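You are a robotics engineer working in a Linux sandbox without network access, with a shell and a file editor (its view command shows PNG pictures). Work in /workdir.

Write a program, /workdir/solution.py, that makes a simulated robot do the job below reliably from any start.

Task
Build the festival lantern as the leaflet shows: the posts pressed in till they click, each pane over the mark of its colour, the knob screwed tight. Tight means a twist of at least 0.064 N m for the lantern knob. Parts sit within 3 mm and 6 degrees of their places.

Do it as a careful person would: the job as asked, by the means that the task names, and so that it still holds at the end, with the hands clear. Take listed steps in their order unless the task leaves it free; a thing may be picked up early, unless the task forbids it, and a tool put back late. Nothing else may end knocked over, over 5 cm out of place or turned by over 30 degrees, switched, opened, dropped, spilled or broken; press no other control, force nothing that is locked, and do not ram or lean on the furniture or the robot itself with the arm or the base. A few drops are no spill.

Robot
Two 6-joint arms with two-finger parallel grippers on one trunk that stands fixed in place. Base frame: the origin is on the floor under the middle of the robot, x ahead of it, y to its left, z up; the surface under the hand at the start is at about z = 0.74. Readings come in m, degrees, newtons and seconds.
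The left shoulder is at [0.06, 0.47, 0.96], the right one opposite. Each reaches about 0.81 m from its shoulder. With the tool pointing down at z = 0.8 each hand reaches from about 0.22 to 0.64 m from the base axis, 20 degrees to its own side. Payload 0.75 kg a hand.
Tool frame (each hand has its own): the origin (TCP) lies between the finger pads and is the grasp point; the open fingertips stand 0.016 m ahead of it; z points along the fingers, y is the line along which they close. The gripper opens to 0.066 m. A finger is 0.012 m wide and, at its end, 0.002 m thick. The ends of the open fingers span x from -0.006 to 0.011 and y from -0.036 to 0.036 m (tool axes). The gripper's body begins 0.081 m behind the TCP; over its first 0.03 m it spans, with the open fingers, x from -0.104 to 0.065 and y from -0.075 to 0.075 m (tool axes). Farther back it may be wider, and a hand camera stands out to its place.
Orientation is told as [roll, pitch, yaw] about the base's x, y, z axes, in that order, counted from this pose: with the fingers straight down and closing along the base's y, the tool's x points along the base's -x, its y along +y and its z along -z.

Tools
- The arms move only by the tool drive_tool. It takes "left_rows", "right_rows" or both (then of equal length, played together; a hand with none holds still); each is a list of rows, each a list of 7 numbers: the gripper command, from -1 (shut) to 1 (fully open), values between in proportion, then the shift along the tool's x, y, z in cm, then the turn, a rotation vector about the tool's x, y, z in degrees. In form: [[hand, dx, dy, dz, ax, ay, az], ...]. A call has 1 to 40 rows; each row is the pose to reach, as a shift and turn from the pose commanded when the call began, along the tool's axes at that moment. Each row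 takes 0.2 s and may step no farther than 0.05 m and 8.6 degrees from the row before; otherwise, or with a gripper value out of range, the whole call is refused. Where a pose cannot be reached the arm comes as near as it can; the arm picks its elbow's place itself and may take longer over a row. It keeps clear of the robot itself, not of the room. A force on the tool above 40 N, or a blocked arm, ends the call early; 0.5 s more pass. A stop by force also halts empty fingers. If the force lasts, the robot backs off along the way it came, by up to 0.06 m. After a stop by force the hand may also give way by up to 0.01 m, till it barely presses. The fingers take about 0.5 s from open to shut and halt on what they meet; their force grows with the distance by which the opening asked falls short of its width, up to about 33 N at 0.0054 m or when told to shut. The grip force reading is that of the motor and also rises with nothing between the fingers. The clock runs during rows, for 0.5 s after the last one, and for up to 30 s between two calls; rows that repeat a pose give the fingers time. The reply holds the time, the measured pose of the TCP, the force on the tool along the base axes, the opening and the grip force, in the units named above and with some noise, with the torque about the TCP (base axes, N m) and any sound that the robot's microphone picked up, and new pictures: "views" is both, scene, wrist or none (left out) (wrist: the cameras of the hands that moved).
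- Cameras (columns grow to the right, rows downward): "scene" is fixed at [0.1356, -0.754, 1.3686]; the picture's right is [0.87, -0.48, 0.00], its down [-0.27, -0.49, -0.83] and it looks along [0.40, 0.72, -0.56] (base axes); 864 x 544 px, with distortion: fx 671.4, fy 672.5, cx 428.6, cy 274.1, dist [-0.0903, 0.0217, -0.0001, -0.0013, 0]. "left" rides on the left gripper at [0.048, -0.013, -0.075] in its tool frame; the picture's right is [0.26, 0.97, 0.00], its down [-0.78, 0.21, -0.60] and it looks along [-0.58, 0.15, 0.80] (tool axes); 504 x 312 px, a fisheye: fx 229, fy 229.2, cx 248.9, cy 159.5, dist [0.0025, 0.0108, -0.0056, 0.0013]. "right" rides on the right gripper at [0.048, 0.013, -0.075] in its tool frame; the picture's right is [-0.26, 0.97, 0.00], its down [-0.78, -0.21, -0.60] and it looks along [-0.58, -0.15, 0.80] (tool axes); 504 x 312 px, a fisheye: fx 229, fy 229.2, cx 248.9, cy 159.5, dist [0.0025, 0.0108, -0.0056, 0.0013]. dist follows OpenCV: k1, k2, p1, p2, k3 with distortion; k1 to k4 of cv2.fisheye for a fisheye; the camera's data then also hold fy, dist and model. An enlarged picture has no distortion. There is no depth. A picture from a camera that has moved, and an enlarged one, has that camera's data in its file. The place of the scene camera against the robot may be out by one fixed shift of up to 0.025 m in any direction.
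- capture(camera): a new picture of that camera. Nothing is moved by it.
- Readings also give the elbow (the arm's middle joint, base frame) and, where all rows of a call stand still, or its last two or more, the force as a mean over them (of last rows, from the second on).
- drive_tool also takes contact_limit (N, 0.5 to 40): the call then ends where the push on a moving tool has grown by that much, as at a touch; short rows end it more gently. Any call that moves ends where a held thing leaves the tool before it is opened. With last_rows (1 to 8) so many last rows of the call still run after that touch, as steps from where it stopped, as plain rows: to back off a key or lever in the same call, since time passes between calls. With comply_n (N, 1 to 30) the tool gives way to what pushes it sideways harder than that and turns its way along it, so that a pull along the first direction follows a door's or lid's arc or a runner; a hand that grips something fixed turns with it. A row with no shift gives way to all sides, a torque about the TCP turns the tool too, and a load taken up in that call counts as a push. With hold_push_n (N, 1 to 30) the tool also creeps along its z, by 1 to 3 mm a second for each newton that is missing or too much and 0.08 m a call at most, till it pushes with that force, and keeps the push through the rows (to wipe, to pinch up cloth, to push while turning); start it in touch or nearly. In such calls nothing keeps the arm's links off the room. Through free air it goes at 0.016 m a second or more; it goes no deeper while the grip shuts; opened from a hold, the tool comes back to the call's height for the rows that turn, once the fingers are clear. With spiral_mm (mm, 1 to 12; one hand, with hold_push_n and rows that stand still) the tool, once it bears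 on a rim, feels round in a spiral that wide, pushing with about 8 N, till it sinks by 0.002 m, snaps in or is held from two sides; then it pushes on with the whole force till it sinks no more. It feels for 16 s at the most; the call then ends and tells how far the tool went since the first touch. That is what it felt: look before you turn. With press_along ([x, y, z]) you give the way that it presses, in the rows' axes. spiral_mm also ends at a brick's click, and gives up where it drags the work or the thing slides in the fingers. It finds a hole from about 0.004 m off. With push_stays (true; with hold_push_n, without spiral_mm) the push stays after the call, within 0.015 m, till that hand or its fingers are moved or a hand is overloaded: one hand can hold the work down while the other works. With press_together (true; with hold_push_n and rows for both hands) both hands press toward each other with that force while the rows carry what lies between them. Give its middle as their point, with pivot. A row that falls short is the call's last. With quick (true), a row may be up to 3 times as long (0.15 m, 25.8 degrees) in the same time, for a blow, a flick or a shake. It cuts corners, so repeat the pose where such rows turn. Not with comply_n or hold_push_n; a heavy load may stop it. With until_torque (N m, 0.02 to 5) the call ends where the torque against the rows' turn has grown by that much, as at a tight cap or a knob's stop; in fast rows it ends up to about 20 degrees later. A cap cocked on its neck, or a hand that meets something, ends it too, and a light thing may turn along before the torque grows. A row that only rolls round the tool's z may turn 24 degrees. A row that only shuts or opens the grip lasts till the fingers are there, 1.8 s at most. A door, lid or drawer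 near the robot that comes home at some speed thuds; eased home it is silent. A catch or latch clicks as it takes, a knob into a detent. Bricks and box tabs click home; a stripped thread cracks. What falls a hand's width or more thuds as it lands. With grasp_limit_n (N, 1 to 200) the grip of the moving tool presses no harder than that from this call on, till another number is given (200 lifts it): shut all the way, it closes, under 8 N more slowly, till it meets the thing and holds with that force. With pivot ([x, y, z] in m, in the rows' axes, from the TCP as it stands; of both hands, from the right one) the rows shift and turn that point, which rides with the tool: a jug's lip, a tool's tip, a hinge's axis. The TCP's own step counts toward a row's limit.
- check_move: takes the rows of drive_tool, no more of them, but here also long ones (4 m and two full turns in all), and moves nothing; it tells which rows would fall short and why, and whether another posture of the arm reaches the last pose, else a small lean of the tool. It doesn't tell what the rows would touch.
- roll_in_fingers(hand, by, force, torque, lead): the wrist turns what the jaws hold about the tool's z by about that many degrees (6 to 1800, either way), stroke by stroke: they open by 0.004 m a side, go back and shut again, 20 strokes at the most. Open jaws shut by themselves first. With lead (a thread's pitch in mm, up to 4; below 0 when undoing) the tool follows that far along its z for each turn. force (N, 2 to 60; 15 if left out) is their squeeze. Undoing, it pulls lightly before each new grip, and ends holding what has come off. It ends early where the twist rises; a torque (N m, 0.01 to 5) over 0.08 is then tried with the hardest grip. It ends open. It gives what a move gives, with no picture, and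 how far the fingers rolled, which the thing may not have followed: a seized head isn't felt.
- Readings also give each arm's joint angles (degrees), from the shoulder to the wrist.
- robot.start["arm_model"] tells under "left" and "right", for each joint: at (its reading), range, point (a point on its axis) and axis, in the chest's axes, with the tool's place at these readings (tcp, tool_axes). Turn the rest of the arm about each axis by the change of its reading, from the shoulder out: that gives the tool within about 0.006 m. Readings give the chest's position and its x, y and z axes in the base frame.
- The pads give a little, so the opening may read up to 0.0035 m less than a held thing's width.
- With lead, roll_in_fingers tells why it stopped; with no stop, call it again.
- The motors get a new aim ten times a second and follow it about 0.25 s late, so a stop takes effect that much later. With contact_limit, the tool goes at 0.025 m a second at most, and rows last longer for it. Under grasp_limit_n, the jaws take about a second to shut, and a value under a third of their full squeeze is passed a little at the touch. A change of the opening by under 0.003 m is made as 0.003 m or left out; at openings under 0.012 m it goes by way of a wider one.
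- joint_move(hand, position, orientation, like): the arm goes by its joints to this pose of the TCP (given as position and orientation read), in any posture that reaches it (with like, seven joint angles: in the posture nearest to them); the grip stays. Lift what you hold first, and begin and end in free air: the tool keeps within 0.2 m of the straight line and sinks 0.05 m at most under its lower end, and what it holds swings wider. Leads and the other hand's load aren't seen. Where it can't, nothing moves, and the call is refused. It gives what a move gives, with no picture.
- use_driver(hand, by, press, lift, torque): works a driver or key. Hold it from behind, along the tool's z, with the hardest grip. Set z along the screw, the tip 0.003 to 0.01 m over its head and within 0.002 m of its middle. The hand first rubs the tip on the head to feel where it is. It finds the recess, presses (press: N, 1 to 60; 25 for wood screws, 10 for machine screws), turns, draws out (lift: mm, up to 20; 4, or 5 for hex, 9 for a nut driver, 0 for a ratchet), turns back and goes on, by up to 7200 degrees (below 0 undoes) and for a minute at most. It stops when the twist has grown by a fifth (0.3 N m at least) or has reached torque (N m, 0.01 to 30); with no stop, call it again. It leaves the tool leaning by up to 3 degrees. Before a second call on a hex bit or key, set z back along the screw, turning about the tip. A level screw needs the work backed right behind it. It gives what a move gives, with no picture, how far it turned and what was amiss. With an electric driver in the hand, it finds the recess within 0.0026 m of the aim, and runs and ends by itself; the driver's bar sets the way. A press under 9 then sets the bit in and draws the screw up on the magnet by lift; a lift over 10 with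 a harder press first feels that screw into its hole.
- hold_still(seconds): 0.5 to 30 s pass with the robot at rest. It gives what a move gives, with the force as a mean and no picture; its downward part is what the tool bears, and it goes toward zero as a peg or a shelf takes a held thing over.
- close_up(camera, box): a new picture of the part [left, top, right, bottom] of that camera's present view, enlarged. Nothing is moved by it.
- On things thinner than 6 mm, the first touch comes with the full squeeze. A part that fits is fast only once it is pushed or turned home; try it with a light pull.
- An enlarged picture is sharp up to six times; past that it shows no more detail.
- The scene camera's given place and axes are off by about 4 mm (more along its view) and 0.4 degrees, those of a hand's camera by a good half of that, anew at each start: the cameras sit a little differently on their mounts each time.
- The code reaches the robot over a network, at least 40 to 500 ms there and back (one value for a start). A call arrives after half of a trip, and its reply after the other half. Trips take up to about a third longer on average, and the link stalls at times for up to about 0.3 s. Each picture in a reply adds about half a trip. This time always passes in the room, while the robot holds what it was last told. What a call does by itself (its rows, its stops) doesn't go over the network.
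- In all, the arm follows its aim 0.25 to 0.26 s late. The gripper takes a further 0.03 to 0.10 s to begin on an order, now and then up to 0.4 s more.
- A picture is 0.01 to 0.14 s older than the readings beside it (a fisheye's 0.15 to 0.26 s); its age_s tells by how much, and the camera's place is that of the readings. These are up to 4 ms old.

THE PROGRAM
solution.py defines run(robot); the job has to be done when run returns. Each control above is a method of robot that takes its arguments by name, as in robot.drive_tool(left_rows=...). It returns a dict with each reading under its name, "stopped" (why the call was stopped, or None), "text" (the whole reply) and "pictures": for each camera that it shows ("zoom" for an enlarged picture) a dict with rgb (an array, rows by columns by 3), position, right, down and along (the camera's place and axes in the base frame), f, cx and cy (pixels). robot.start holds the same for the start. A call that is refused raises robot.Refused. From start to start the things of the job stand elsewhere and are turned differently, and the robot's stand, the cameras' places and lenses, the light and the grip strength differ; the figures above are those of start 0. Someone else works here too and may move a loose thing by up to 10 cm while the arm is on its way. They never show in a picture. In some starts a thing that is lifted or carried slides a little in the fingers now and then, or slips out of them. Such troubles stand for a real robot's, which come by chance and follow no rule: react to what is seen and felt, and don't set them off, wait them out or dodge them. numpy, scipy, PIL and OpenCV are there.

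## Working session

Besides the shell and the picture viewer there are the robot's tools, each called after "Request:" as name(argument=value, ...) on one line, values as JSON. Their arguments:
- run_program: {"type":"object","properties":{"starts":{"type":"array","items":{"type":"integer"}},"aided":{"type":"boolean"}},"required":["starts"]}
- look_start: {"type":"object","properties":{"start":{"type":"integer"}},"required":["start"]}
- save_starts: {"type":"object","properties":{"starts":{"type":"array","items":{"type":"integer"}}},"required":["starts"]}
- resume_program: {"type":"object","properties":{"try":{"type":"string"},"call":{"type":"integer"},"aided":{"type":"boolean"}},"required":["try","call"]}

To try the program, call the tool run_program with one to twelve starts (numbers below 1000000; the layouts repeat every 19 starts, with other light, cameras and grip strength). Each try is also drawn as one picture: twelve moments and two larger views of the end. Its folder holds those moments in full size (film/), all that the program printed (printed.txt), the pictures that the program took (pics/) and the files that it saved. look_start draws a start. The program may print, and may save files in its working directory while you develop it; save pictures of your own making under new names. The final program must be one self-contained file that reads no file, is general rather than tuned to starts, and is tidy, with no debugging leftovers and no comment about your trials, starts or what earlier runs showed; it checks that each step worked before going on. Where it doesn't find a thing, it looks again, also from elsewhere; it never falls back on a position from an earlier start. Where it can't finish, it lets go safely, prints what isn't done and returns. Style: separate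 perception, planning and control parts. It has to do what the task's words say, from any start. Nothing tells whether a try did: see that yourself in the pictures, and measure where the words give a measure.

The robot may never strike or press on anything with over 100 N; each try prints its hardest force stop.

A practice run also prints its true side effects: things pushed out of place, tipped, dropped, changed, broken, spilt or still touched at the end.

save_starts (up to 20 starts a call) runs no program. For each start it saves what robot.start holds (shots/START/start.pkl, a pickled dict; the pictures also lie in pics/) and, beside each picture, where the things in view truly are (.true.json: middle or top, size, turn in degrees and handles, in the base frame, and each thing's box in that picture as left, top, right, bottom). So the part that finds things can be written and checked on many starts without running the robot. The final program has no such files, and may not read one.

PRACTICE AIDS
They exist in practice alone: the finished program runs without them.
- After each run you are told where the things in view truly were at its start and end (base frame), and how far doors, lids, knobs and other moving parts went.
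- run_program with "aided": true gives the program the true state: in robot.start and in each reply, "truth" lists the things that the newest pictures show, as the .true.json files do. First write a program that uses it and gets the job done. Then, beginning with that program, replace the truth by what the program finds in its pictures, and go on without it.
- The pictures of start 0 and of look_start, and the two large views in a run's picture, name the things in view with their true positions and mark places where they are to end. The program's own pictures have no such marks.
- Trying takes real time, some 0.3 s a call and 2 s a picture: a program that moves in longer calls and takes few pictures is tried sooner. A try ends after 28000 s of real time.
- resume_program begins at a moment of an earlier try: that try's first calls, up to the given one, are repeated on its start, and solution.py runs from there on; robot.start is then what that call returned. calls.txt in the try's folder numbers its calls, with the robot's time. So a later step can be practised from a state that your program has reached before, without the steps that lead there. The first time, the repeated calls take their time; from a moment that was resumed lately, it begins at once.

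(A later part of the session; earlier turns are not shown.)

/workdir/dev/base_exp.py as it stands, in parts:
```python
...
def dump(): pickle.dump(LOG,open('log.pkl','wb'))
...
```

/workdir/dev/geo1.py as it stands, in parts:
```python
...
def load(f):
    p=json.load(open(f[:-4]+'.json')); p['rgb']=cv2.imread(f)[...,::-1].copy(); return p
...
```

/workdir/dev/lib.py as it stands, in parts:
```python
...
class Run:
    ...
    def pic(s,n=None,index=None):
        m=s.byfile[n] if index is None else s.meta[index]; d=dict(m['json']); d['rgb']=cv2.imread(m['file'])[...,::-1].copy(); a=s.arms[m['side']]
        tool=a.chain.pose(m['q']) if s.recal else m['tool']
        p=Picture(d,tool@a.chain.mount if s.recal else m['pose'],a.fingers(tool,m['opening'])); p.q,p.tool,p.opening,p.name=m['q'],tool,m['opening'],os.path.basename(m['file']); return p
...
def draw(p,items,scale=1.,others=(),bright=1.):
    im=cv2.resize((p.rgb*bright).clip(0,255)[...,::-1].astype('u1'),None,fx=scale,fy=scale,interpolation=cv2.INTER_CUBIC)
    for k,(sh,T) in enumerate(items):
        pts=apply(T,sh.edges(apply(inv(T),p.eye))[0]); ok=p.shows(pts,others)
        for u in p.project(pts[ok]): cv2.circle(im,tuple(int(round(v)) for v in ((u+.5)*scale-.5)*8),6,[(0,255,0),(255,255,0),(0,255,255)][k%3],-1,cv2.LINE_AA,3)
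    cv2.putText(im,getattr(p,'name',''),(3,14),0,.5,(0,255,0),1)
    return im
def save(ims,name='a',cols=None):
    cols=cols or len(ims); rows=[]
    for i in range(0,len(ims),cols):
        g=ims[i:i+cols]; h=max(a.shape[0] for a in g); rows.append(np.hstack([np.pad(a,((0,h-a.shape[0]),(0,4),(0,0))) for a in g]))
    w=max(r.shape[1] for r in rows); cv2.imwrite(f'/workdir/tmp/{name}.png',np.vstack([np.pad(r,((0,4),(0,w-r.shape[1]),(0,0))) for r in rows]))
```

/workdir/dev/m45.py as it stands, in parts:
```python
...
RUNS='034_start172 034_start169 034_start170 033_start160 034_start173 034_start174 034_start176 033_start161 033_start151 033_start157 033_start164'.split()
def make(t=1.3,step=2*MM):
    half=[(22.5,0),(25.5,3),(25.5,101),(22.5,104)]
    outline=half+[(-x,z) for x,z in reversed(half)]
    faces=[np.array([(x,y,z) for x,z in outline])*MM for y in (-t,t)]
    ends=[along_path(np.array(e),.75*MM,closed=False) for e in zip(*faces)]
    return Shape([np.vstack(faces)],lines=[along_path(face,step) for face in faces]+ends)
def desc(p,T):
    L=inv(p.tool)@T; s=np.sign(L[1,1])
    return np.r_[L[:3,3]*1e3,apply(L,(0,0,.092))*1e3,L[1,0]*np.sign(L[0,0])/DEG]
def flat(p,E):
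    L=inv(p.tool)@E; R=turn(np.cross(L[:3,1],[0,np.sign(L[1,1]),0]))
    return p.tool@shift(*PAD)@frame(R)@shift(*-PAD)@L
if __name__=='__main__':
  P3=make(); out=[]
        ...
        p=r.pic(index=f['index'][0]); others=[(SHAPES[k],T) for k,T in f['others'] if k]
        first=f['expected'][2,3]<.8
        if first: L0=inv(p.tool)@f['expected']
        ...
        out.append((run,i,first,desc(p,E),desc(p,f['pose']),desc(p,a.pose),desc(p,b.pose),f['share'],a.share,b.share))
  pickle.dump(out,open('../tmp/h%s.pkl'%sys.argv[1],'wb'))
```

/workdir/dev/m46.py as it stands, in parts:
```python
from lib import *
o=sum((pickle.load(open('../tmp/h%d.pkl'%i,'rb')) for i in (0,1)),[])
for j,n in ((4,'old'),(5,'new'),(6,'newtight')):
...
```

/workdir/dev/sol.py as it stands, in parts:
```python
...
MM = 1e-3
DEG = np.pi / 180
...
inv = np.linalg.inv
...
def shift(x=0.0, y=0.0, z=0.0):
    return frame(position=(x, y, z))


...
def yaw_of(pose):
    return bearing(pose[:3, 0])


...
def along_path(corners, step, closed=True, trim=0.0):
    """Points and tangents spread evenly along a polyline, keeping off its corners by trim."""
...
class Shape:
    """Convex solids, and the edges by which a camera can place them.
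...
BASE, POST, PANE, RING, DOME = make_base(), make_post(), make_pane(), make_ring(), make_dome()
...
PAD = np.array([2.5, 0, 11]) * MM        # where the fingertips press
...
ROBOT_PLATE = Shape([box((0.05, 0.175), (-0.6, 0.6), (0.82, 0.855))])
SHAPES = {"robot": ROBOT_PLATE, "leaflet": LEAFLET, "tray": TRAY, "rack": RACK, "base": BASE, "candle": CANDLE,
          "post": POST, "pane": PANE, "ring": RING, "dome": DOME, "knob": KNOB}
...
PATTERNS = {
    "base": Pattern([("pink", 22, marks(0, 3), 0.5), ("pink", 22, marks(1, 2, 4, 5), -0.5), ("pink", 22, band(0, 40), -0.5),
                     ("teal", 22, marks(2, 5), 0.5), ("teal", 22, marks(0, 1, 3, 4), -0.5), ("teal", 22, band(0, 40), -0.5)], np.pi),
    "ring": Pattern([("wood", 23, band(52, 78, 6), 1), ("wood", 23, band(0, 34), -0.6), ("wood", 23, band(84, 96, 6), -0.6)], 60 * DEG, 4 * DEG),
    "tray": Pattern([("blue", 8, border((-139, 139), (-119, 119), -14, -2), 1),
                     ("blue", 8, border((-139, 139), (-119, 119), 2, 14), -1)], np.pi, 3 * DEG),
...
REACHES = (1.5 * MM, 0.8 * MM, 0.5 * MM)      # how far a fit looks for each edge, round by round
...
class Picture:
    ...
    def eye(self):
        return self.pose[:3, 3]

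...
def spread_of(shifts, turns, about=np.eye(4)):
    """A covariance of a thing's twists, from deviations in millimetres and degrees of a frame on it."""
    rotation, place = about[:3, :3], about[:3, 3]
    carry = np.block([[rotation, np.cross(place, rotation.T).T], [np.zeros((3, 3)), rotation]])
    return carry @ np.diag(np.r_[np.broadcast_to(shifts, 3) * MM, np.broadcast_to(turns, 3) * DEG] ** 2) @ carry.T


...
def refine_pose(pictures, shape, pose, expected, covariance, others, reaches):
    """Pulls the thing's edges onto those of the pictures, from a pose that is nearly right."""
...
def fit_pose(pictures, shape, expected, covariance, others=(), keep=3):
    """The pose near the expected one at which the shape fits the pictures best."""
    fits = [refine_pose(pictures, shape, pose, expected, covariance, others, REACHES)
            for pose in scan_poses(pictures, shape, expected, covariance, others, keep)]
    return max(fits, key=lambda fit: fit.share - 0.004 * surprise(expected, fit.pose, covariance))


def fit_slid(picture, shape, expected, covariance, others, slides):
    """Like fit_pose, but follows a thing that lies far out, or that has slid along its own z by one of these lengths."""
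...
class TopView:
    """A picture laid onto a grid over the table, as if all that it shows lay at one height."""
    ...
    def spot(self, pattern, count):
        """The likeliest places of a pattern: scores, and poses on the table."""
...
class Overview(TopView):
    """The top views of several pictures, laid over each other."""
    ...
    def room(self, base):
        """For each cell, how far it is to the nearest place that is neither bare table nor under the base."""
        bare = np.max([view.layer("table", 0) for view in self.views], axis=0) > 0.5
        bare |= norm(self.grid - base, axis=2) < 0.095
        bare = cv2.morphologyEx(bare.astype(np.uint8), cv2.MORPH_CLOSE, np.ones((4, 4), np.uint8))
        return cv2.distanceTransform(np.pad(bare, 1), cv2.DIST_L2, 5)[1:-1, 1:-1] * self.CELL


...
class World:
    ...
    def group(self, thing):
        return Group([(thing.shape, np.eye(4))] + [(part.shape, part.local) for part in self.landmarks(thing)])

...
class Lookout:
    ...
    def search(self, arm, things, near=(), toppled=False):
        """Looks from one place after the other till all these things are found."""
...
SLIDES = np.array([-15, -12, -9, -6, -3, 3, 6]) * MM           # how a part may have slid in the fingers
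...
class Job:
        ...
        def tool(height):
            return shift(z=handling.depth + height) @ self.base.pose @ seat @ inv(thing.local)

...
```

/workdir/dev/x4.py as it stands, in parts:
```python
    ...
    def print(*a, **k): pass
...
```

```bash
cd /workdir/dev && cat > m47.py <<'E'
from m45 import *
half=[(22.5,0),(25.5,3),(25.5,101),(22.5,104)]
outline=half+[(-x,z) for x,z in reversed(half)]
def face(y,inset=0): return np.array([(x-np.sign(x)*inset*(1 if abs(x)>24 else .41),y,z+np.sign(52-z)*inset*(1 if abs(x)<24 else .41)) for x,z in outline])*MM
def ends(t): return [along_path(np.array(e),.75*MM,closed=False) for e in zip(face(-t),face(t))]
A=Shape(outlined=[np.vstack([face(-1.5),face(1.5)])],lines=[along_path(face(y),4*MM) for y in (-1.1,1.1)]+ends(1.1))
class OneSided(Shape):
    def edges(s,eye):
        s.lines=[along_path(face(np.sign(eye[1])*s.t),2*MM)]+ends(1.1); return Shape.edges(s,eye)
B=OneSided(outlined=[np.vstack([face(-1.5),face(1.5)])]); B.t=1.2
B2=OneSided(outlined=[np.vstack([face(-1.5,.5),face(1.5,.5),face(-1),face(1)])]); B2.t=1.2
V={'A':A,'B':B,'B2':B2,'C':make(1.5),'D':PANE}
if __name__=='__main__':
 if len(sys.argv)>1:
  out=[]
  for run in RUNS[int(sys.argv[1])::2]:
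    r=Run(run); k=0
    for i,f in enumerate(r.fits):
        m=r.meta[f['index'][0]]
        if f['members'][0][0]!='pane' or len(f['members'])>1 or 'file' not in m or m['opening']>.004: continue
        if run.endswith('172') and i>124: continue
        p=r.pic(index=f['index'][0]); others=[(SHAPES[k],T) for k,T in f['others'] if k]
        first=f['expected'][2,3]<.8
        if first: L0=inv(p.tool)@f['expected']
        E=flat(p,p.tool@L0); pad=inv(E)@p.tool@shift(*PAD); res={}
        for n,sh in V.items():
            b=fit_slid(p,sh,E,spread_of((1.5,.4,2),(.3,2,.5),pad),others,SLIDES); res[n]=(desc(p,b.pose),b.share)
        out.append((run,i,first,desc(p,E),res))
  pickle.dump(out,open('../tmp/h%s.pkl'%sys.argv[1],'wb'))
 else:
  o=sum((pickle.load(open('../tmp/h%d.pkl'%i,'rb')) for i in (0,1)),[])
  for n in V:
    d=np.array([x[4][n][0]-x[3] for x in o]); print(n,'mean',d.mean(0),'sd',d.std(0),'max',np.abs(d).max(0))
    pr=np.array([b[4][n][0]-a[4][n][0] for a,b in zip(o,o[1:]) if a[2] and not b[2]]); print('   pair sd',pr.std(0),'max',np.abs(pr).max(0),'share',np.percentile([x[4][n][1] for x in o],[0,5,50]))
E
(python3 m47.py 0 & python3 m47.py 1; wait); python3 m47.py
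```

```text
A mean [-0.02 -0.15  0.3   0.16 -0.04  0.26 -0.08] sd [0.66 0.26 1.06 0.45 0.23 1.02 0.14] max [2.18 0.95 4.06 1.95 0.55 3.68 0.74]
   pair sd [0.47 0.22 0.82 0.26 0.13 0.8  0.16] max [1.51 0.81 4.59 1.4  0.71 4.58 0.71] share [0.72 0.76 0.83]
B mean [-0.05 -0.15  0.31  0.18 -0.1   0.26 -0.1 ] sd [0.71 0.27 1.28 0.52 0.22 1.26 0.16] max [2.26 0.98 4.93 2.03 0.67 4.92 0.77]
   pair sd [0.54 0.25 1.4  0.38 0.17 1.37 0.2 ] max [1.78 1.   7.17 1.41 0.56 7.15 0.73] share [0.75 0.79 0.85]
B2 mean [ 0.12 -0.2  -0.11  0.24 -0.05 -0.13  0.01] sd [0.85 0.26 1.1  0.7  0.23 1.06 0.15] max [3.11 1.04 3.55 3.13 0.65 3.23 0.61]
   pair sd [0.88 0.22 1.04 0.81 0.16 1.02 0.16] max [4.37 0.78 4.12 3.71 0.77 4.12 0.47] share [0.71 0.76 0.82]
C mean [-0.02 -0.15  0.23  0.18 -0.05  0.19 -0.08] sd [0.67 0.26 1.06 0.43 0.25 1.01 0.13] max [2.34 0.99 5.19 1.86 0.77 5.19 0.44]
   pair sd [0.43 0.21 1.11 0.25 0.12 1.09 0.15] max [1.64 0.8  6.06 1.35 0.46 6.05 0.64] share [0.77 0.84 0.93]
D mean [-0.06 -0.14  0.35  0.03 -0.04  0.32 -0.05] sd [0.81 0.27 1.89 0.5  0.24 1.87 0.14] max [ 5.17  1.   18.36  3.08  0.8  18.41  0.57]
   pair sd [0.92 0.24 2.52 0.58 0.16 2.51 0.16] max [ 6.45  1.13 19.92  4.11  1.02 19.97  0.59] share [0.79 0.88 0.97]
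```

```bash
cd /workdir/dev && python3 - <<'E'
s=open('m47.py').read()
s=s.replace("V={'A':A,'B':B,'B2':B2,'C':make(1.5),'D':PANE}","""def mk(es,t=1.5,cs=None):
    F=[face(-1.5),face(1.5)]; L=[along_path(f,2*MM) for f in F]+[along_path(np.array(e),es*MM,closed=False) for e in zip(face(-t),face(t))]
    if cs: L+=[along_path(f[2:6],cs*MM,closed=False) for f in F]
    return Shape([np.vstack(F)],lines=L)
V={'C':mk(.75),'C3':mk(.25,1.1),'C4':mk(.25,1.1,1)}""")
s=s.replace("'share',np.percentile([x[4][n][1] for x in o],[0,5,50]))","'share',np.percentile([x[4][n][1] for x in o],[0,5,50])); print('   ',[(x[0][-3:],x[1],round(float(e[2]),1)) for x,e in zip(o,d) if abs(e[2])>2])")
open('m47.py','w').write(s)
E
(python3 m47.py 0 & python3 m47.py 1; wait); python3 m47.py
```

```text
C mean [-0.02 -0.15  0.23  0.18 -0.05  0.19 -0.08] sd [0.67 0.26 1.06 0.43 0.25 1.01 0.13] max [2.34 0.99 5.19 1.86 0.77 5.19 0.44]
   pair sd [0.43 0.21 1.11 0.25 0.12 1.09 0.15] max [1.64 0.8  6.06 1.35 0.46 6.05 0.64] share [0.77 0.84 0.93]
    [('172', 110, 5.2), ('172', 124, 3.8), ('176', 213, 3.7), ('164', 247, -2.7), ('164', 254, -2.8), ('164', 256, -2.9), ('169', 126, 2.1), ('169', 151, 2.0)]
C3 mean [-0.06 -0.14  0.22  0.18 -0.06  0.18 -0.08] sd [0.65 0.25 0.98 0.43 0.24 0.93 0.13] max [2.32 0.69 3.84 1.88 0.61 3.75 0.4 ]
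   pair sd [0.48 0.19 0.89 0.25 0.13 0.88 0.11] max [2.55 0.73 4.87 1.29 0.48 4.87 0.27] share [0.77 0.84 0.92]
    [('172', 110, 2.8), ('172', 124, 3.8), ('176', 213, 3.8), ('164', 247, -2.7), ('164', 249, -2.1), ('164', 254, -2.8), ('164', 256, -2.9), ('169', 126, 2.1)]
C4 mean [-0.   -0.16  0.04  0.23 -0.06 -0.   -0.09] sd [0.66 0.26 1.12 0.42 0.27 1.07 0.13] max [2.33 0.71 5.25 1.46 0.91 5.25 0.46]
   pair sd [0.36 0.2  1.22 0.24 0.15 1.21 0.13] max [1.17 0.74 6.53 1.1  0.4  6.52 0.48] share [0.75 0.84 0.93]
    [('172', 110, 3.5), ('172', 124, 5.3), ('176', 213, 4.1), ('164', 229, -2.0), ('164', 247, -2.8), ('164', 249, -2.0), ('164', 254, -2.8), ('164', 256, -2.8), ('169', 112, 3.0), ('169', 126, 2.1), ('169', 151, 2.2)]
```

```bash
cd /workdir/dev && cat > m48.py <<'E'
from m47 import *
ims=[]; sh=V['C3']
for a in sys.argv[1:]:
    run,n=a.split(':'); r=Run(run); n=int(n); f=r.fits[n]; p=r.pic(index=f['index'][0]); others=[(SHAPES[k],T) for k,T in f['others'] if k]
    f0=f if f['expected'][2,3]<.8 else r.fits[n-2]; L0=inv(r.pic(index=f0['index'][0]).tool)@f0['expected']
    E=flat(p,p.tool@L0); pad=inv(E)@p.tool@shift(*PAD); C=spread_of((1.5,.4,2),(.3,2,.5),pad)
    g=fit_slid(p,sh,E,C,others,SLIDES); h=refine_pose([p],sh,E,E,C,others,REACHES)
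    print(a,desc(p,E),desc(p,g.pose)-desc(p,E),round(g.share,2),desc(p,h.pose)-desc(p,E),round(h.share,2))
    ims.append(draw(p,[(sh,g.pose)],2.2,others)[30:760,400:760])
save(ims)
E
python3 m48.py 034_start172:110 034_start172:124 034_start176:213 033_start164:254 034_start169:126
```

```text
034_start172:110 [  0.33  -0.01 103.53   1.52  -0.01  11.54  -0.  ] [ 1.08 -0.13  2.82  1.02 -0.27  2.82  0.01] 0.88 [ 1.08 -0.12  2.85  1.01 -0.26  2.85  0.02] 0.88
034_start172:124 [  0.75   0.   102.74   1.37   0.    10.75  -0.  ] [ 2.09 -0.11  3.75  1.88 -0.21  3.75  0.22] 0.77 [ 0.02 -0.28  1.32  0.11 -0.38  1.32  0.21] 0.49
034_start176:213 [ 23.69   0.   100.61   6.6    0.    10.21  -0.  ] [-1.04  0.05  3.84  1.2  -0.32  3.44 -0.28] 0.91 [-0.89 -0.17  0.11 -0.28 -0.04 -0.   -0.3 ] 0.8
033_start164:254 [48.5   0.01 96.22 11.62  0.01 11.94  0.  ] [ 1.77  0.17 -2.78  0.52  0.49 -2.22 -0.14] 0.92 [ 1.75  0.17 -2.77  0.51  0.49 -2.22 -0.13] 0.92
034_start169:126 [  2.01   0.01 102.27   2.64   0.01  10.27  -0.  ] [-0.21 -0.21  2.11 -0.31 -0.44  2.11 -0.13] 0.89 [-0.2  -0.21  2.11 -0.31 -0.44  2.11 -0.13] 0.89
```

View /workdir/tmp/a.png

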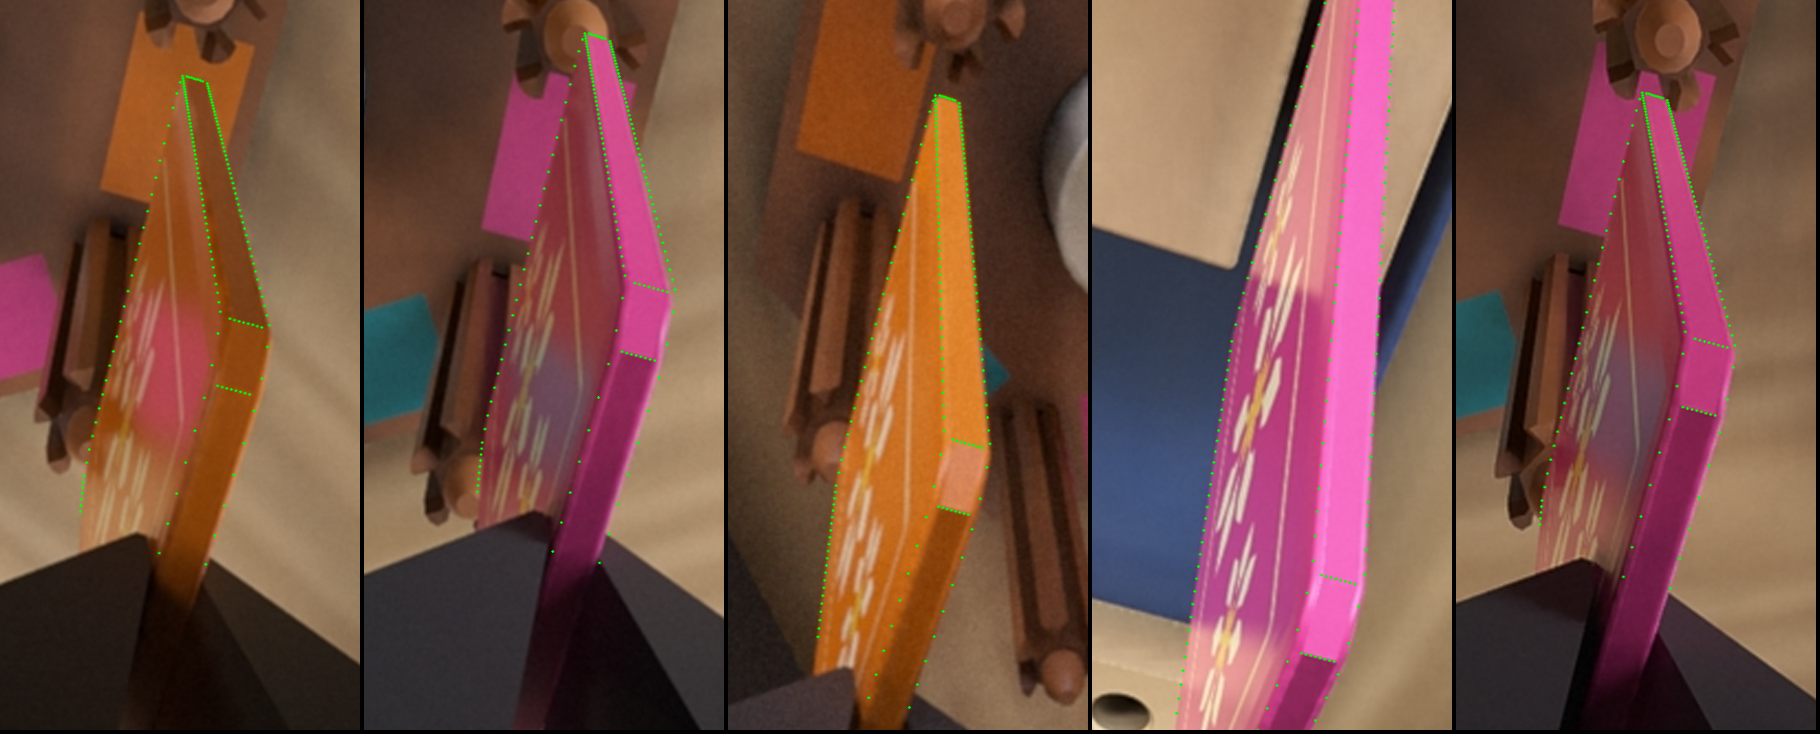

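```bash
cd /workdir/dev && cat > m49.py <<'E'
from m47 import *
sh=V['C3']
for a in sys.argv[1:]:
    run,n=a.split(':'); r=Run(run); n=int(n); f=r.fits[n]; p=r.pic(index=f['index'][0]); others=[(SHAPES[k],T) for k,T in f['others'] if k]
    f0=f if f['expected'][2,3]<.8 else r.fits[n-2]; p0=r.pic(index=f0['index'][0]); 
    E0=flat(p0,f0['expected']); pad=inv(E0)@p0.tool@shift(*PAD); C=spread_of((1.5,.4,2),(.3,2,.5),pad)
    g=fit_slid(p0,sh,E0,C,[],SLIDES); E=p.tool@inv(p0.tool)@g.pose; print(a,desc(p,E),g.share)
    t=time.time(); g=fit_slid(p,sh,E,C,others,SLIDES); print(' slid',desc(p,g.pose)-desc(p,E),round(g.share,2),time.time()-t)
    for s in (3,0,-3,-6,-9,-12,-15):
        S=E@shift(z=s*MM); h=fit_pose([p],sh,S,C,others,2); k=refine_pose([p],sh,S,S,C,others,REACHES); print('  ',s,desc(p,h.pose)-desc(p,E),round(h.share,2),'| ref',(desc(p,k.pose)-desc(p,E))[:3],round(k.share,2))
E
python3 m49.py 034_start172:110 034_start172:124 034_start176:213
```

```text
034_start172:110 [  0.24  -0.26 102.69   2.03   0.2   10.71   0.08] 0.9762191119835268
 slid [ 1.05  0.19  4.71  0.26 -0.37  4.69 -0.03] 0.9 0.21576642990112305
   3 [ 1.47 -0.05  1.19  1.12 -0.66  1.19 -0.22] 0.8 | ref [ 1.37 -0.17 -1.66] 0.61
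   0 [ 1.18  0.1   3.62  0.52 -0.42  3.61 -0.16] 0.87 | ref [ 1.6  -0.04  0.85] 0.7
   -3 [ 0.94  0.22  5.64  0.03 -0.18  5.63 -0.13] 0.92 | ref [0.94 0.22 5.65] 0.92
   -6 [ 0.76  0.31  7.12 -0.35 -0.    7.11 -0.08] 0.92 | ref [0.76 0.3  7.12] 0.93
   -9 [ 0.61  0.37  8.38 -0.67  0.16  8.36 -0.05] 0.94 | ref [0.61 0.37 8.38] 0.94
   -12 [ 0.45  0.45  9.71 -1.01  0.32  9.69 -0.01] 0.94 | ref [ 0.37  0.49 10.35] 0.78
   -15 [ 0.26  0.55 11.36 -1.42  0.51 11.34  0.06] 0.93 | ref [-0.21  0.72 14.54] 0.7
034_start172:124 [  1.33  -0.29 101.62   2.31   0.25   9.63   0.02] 0.8878903209134353
 slid [ 1.6   0.15  4.1   1.16 -0.5   4.1   0.12] 0.75 0.20571613311767578
   3 [ 2.57 -0.27 -2.79 -0.17 -0.06 -2.78  0.19] 0.68 | ref [ 0.75 -0.31 -3.88] 0.51
   0 [ 2.4  -0.17 -1.1  -0.63  0.11 -1.08  0.24] 0.66 | ref [ 0.82 -0.11  0.12] 0.51
   -3 [ 1.46  0.22  5.53  0.76 -0.24  5.52  0.06] 0.78 | ref [1.5  0.2  5.36] 0.73
   -6 [ 1.2   0.34  7.75  0.14 -0.02  7.75  0.13] 0.82 | ref [1.18 0.35 7.81] 0.82
   -9 [ 1.05  0.43  9.43 -0.32  0.18  9.42  0.17] 0.84 | ref [1.04 0.43 9.42] 0.82
   -12 [ 0.83  0.53 11.2  -0.82  0.39 11.2   0.24] 0.83 | ref [ 0.84  0.53 11.23] 0.83
   -15 [ 0.69  0.61 12.64 -1.21  0.55 12.64  0.3 ] 0.84 | ref [ 0.36  0.73 14.89] 0.67
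034_start176:213 [ 22.94  -0.11 101.07   6.52  -0.16  10.55  -0.11] 0.9371663146641134
 slid [-0.29  0.15  3.2   1.33 -0.19  2.92 -0.19] 0.91 0.19872713088989258
   3 [-0.3   0.11  2.31  1.52 -0.32  2.   -0.23] 0.91 | ref [-0.09 -0.25 -3.45] 0.81
   0 [-0.29  0.15  3.2   1.33 -0.19  2.92 -0.19] 0.91 | ref [-0.19  0.    0.62] 0.78
   -3 [-0.28  0.2   4.14  1.13 -0.06  3.89 -0.12] 0.91 | ref [-0.24  0.2   4.06] 0.81
   -6 [-0.27  0.25  5.13  0.92  0.07  4.92 -0.04] 0.91 | ref [-0.27  0.25  5.12] 0.91
   -9 [-0.25  0.32  6.24  0.67  0.23  6.07  0.04] 0.9 | ref [1.48 0.5  9.42] 0.69
   -12 [-0.24  0.39  7.52  0.39  0.4   7.4   0.13] 0.89 | ref [ 1.49  0.6  11.2 ] 0.68
   -15 [-0.46  0.84 15.23  2.38  0.09 14.76  0.25] 0.78 | ref [ 2.61 -0.09 14.56] 0.57
```

```bash
cd /workdir && cat > dev/m50.py <<'E'
import re,glob,numpy as np,sys,collections
np.set_printoptions(suppress=True,precision=1,linewidth=200)
S=collections.defaultdict(list)
def F(l): return [float(x) for x in re.search(r' F \[(.*?)\]',l).group(1).split()]
def M(l): return [float(x) for x in re.search(r'\[(.*?)\]',l).group(1).split()]
for f in sorted(glob.glob('runs/0[23]*/trace.txt')):
    if f<'runs/027': continue
    L=open(f).read().split('\n')
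    for i,l in enumerate(L):
        m=re.search(r'> lower \w+ (\w+)',l)
        if not m: continue
        k=m.group(1); j=i
        while j<len(L) and '< lower' not in L[j] and 'RAISE' not in L[j]: j+=1
        ok=j<len(L) and 'True' in L[j]
        seq=[L[i-1]]+[x for x in L[i:j] if re.search(r' (sink|creep) ',x)]
        row=[v for x in seq for v in (M(x)[2],F(x)[2])]
        if ok: S[k,len(seq)].append(row)
        elif k!='post': print('fail',f[5:17],l.split()[0],k,row)
for k,v in S.items():
    v=np.array(v); print(k,len(v)); 
    for q in (0,50,97,100): print('   ',q,np.percentile(v,q,axis=0))
E
python3 dev/m50.py
```

```text
fail 027_start128 588 knob [0.0, 0.3, 3.2, 1.5, 5.3, 5.0]
fail 027_start138 534 pane [-3.1, 0.6, 3.7, -0.3, 13.4, 7.5]
fail 030_start147 487 pane [-1.2, -0.3, 4.3, 1.2, 16.2, 16.3]
fail 030_start154 95 candle [-2.4, 1.9, 2.7, 4.6, 6.2, 10.7]
fail 030_start155 81 candle [0.7, 0.5, 3.3, 9.9, 7.1, 13.0]
fail 030_start155 511 pane [-0.7, 1.6, 5.4, 1.3, 13.2, 9.0]
fail 030_start155 521 pane [-0.3, 0.9, 7.3, 1.2, 15.1, 11.0]
fail 030_start155 534 pane [0.9, 0.1, 2.4, -0.5, 13.0, 8.9]
fail 033_start161 588 ring [-3.1, 0.6, 2.2, 0.7, 5.6, 8.2]
fail 034_start166 87 candle [-1.1, 0.9, 3.5, 6.2, 7.4, 16.6]
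fail 034_start172 400 pane [3.2, 10.2, 12.9, 18.6, 4.0, 17.2, 36.2, 29.6]
fail 034_start172 425 pane [-0.3, -1.1, -5.4, 0.0, -4.1, 0.6, 22.4, 29.5]
fail 034_start172 442 pane [-4.8, 1.2, -1.4, -0.3, -2.8, 0.7, 13.0, 20.6]
fail 034_start172 459 pane [-3.3, 0.8, 1.3, 1.9, -2.5, -0.7, 12.3, 20.8]
fail 034_start172 472 pane [-1.7, 1.0, -1.1, -0.7, -3.3, -1.5, 16.0, 23.9]
fail 034_start172 486 pane [0.2, -0.1, -2.5, -0.4, 0.7, 1.5, 14.7, 24.4]
fail 034_start172 499 pane [-2.3, 1.5, 1.3, 0.0, 2.5, 0.8, 15.6, 25.1]
fail 034_start176 596 pane [2.6, 0.4, 3.1, 3.3, 14.9, 10.9]
('candle', 3) 41
    0 [-3.7 -0.3 -0.3  0.8  1.1  2. ]
    50 [-0.8  1.1  1.5  2.6  2.2  4.9]
    97 [1.1 2.  4.5 9.2 3.6 9. ]
    100 [ 1.6  2.2  4.8  9.6  4.  12.8]
('post', 3) 222
    0 [-5.7 -2.5 -4.7 -1.4  0.3 -0.5]
    50 [-1.3  0.7 -0.3  0.8  1.3  2.9]
    97 [1.7 1.9 2.1 2.1 3.2 5.5]
    100 [ 4.1  2.4  3.   2.6  5.7 14.5]
('pane', 4) 199
    0 [-7.9 -1.8 -7.3 -2.4 -6.2 -2.5 -3.7  0.2]
    50 [-0.6  1.  -0.7  0.4 -1.4  0.  -0.9  2.1]
    97 [ 3.1  1.9  2.3  2.5  3.2  2.6  3.5 13.3]
    100 [ 3.6  2.4  4.9  6.2  4.6  3.6  7.9 17.8]
('ring', 3) 32
    0 [-4.2 -0.9 -3.8 -1.3 -0.4 -0.3]
    50 [-1.1  0.7 -0.5 -0.2  1.1  2.1]
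    97 [0.5 1.5 1.8 1.4 3.1 7.5]
    100 [ 1.2  1.6  1.9  1.6  3.1 12.2]
('dome', 3) 31
    0 [-6.1 -2.  -4.3 -1.8 -1.  -2.1]
    50 [-2.2  0.3  0.1 -0.3  0.2  0.7]
    97 [1.4 1.3 2.  0.9 2.6 1.9]
    100 [1.6 1.8 2.5 1.  3.1 2.2]
('knob', 3) 30
    0 [-5.6 -0.2 -2.2 -1.8  0.2  0.5]
    50 [ 0.   0.7 -0.6  0.6  1.1  2.6]
    97 [2.4 1.6 2.8 4.3 2.2 6.8]
    100 [2.7 1.9 3.1 4.9 2.3 6.8]
('post', 4) 1
    0 [-1.  -1.8  3.5  1.3  2.3 -0.2  3.7  1. ]
    50 [-1.  -1.8  3.5  1.3  2.3 -0.2  3.7  1. ]
    97 [-1.  -1.8  3.5  1.3  2.3 -0.2  3.7  1. ]
    100 [-1.  -1.8  3.5  1.3  2.3 -0.2  3.7  1. ]
```

```bash
cd /workdir && for s in 165 167 168 171 175; do ls runs/034_start$s/pics/*.png | tail -1; ls -l --time-style=full-iso runs/034_start$s/pics | tail -1 | cut -c30-70; done; dmesg 2>/dev/null | grep -i "killed\|oom" | tail -8 | cut -c1-200
```

```text
runs/034_start165/pics/070_zoom.png
15 1970-01-01 00:00:00.000000000 +0000 07
runs/034_start167/pics/064_zoom.png
13 1970-01-01 00:00:00.000000000 +0000 06
runs/034_start168/pics/070_zoom.png
00 1970-01-01 00:00:00.000000000 +0000 07
runs/034_start171/pics/070_zoom.png
92 1970-01-01 00:00:00.000000000 +0000 07
runs/034_start175/pics/071_zoom.png
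85 1970-01-01 00:00:00.000000000 +0000 07
```

```bash
cd /workdir/dev && cat > m51.py <<'E'
from lib import *
import resource
mem=lambda: resource.getrusage(resource.RUSAGE_SELF).ru_maxrss//1024
print('import',mem())
r=Run(sys.argv[1],recal=True); P=[r.pic(index=i) for i,m in enumerate(r.meta) if m['call']<60 and 'file' in m and 'zoom' not in m['file']]
print(len(P),'loaded',mem()); t=time.time()
try: v=Overview(P,[(ROBOT_PLATE,np.eye(4))])
except NameError: v=TopView(P)
s,T=v.spot(PATTERNS['leaflet'],1)[0]; print(s,T[:3,3],yaw_of(T)/DEG,mem(),time.time()-t); t=time.time()
print(v.room(np.array([.35,0,.74])).sum(),mem(),time.time()-t)
E
python3 m51.py 034_start169; cat ed.py; grep -n "TopView\|Overview\|overview\|view\.picture\|\.grid" src/*.py | cut -c1-150
```

```text
import 100
13 loaded 156
0.5950748 [ 0.52 -0.01  0.74] -5.999999999999997 519 13.908552169799805
2032.9199 519 0.003997802734375
def sub(f,a,b,n=1):
    p='/workdir/dev/src/'+f.replace('.py','')+'.py'; s=open(p).read(); assert s.count(a)>=1,(f,a); open(p,'w').write(s.replace(a,b) if n==0 else s.replace(a,b,n))
def cut(f,a,b,new):
    """replace from a up to (not including) b"""
    p='/workdir/dev/src/'+f.replace('.py','')+'.py'; s=open(p).read(); i=s.index(a); j=s.index(b,i+1) if b else len(s); open(p,'w').write(s[:i]+new+s[j:])
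src/c_vision.py:244:class TopView:
src/c_vision.py:252:        self.grid = np.stack(np.meshgrid(*[np.arange(a, b, self.CELL) for a, b in zip(*area)], [TABLE], indexing="ij"), -1)[:, :, 
src/c_vision.py:256:        points = self.grid + UP * height
src/c_vision.py:293:            found.append((best[cell], upright(self.grid[cell], yaws[cell])))
src/c_vision.py:294:            best[norm(self.grid - self.grid[cell], axis=2) < 0.02] = -np.inf
src/c_vision.py:298:class Overview(TopView):
src/c_vision.py:303:        self.views = [TopView(picture, others=others) for picture in pictures]
src/c_vision.py:311:        bare |= norm(self.grid - base, axis=2) < 0.095
src/g_look.py:104:            if score > least_score and view.picture.shows(apply(thing.pose, thing.shape.corners)).mean() > 0.6:
src/g_look.py:105:                fits.append((score, self.fit(view.picture, thing, loose_spread(thing.kind, (3, 3, 2), tilt=tilt))))
src/g_look.py:130:                  if view.picture.shows(apply(place, room)).mean() > 0.7]
src/g_look.py:150:                view = TopView(self.table_pictures[-1], others=[(ROBOT_PLATE, np.eye(4))])
src/g_look.py:158:        score, pose = TopView(picture, others=[(ROBOT_PLATE, np.eye(4))]).spot(PATTERNS["base"], 1)[0]
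src/g_look.py:234:    def overview(self):
src/g_look.py:238:        return Overview(self.table_pictures, [(ROBOT_PLATE, np.eye(4))])
src/g_look.py:242:        score, pose = self.overview().spot(PATTERNS["leaflet"], 1)[0]
src/h_job.py:56:            table, foot = self.look.overview(), self.base.position - UP * BASE_HEIGHT
src/h_job.py:57:            self.place = choose_work_place(table.grid, table.room(foot), foot, left, right)
```

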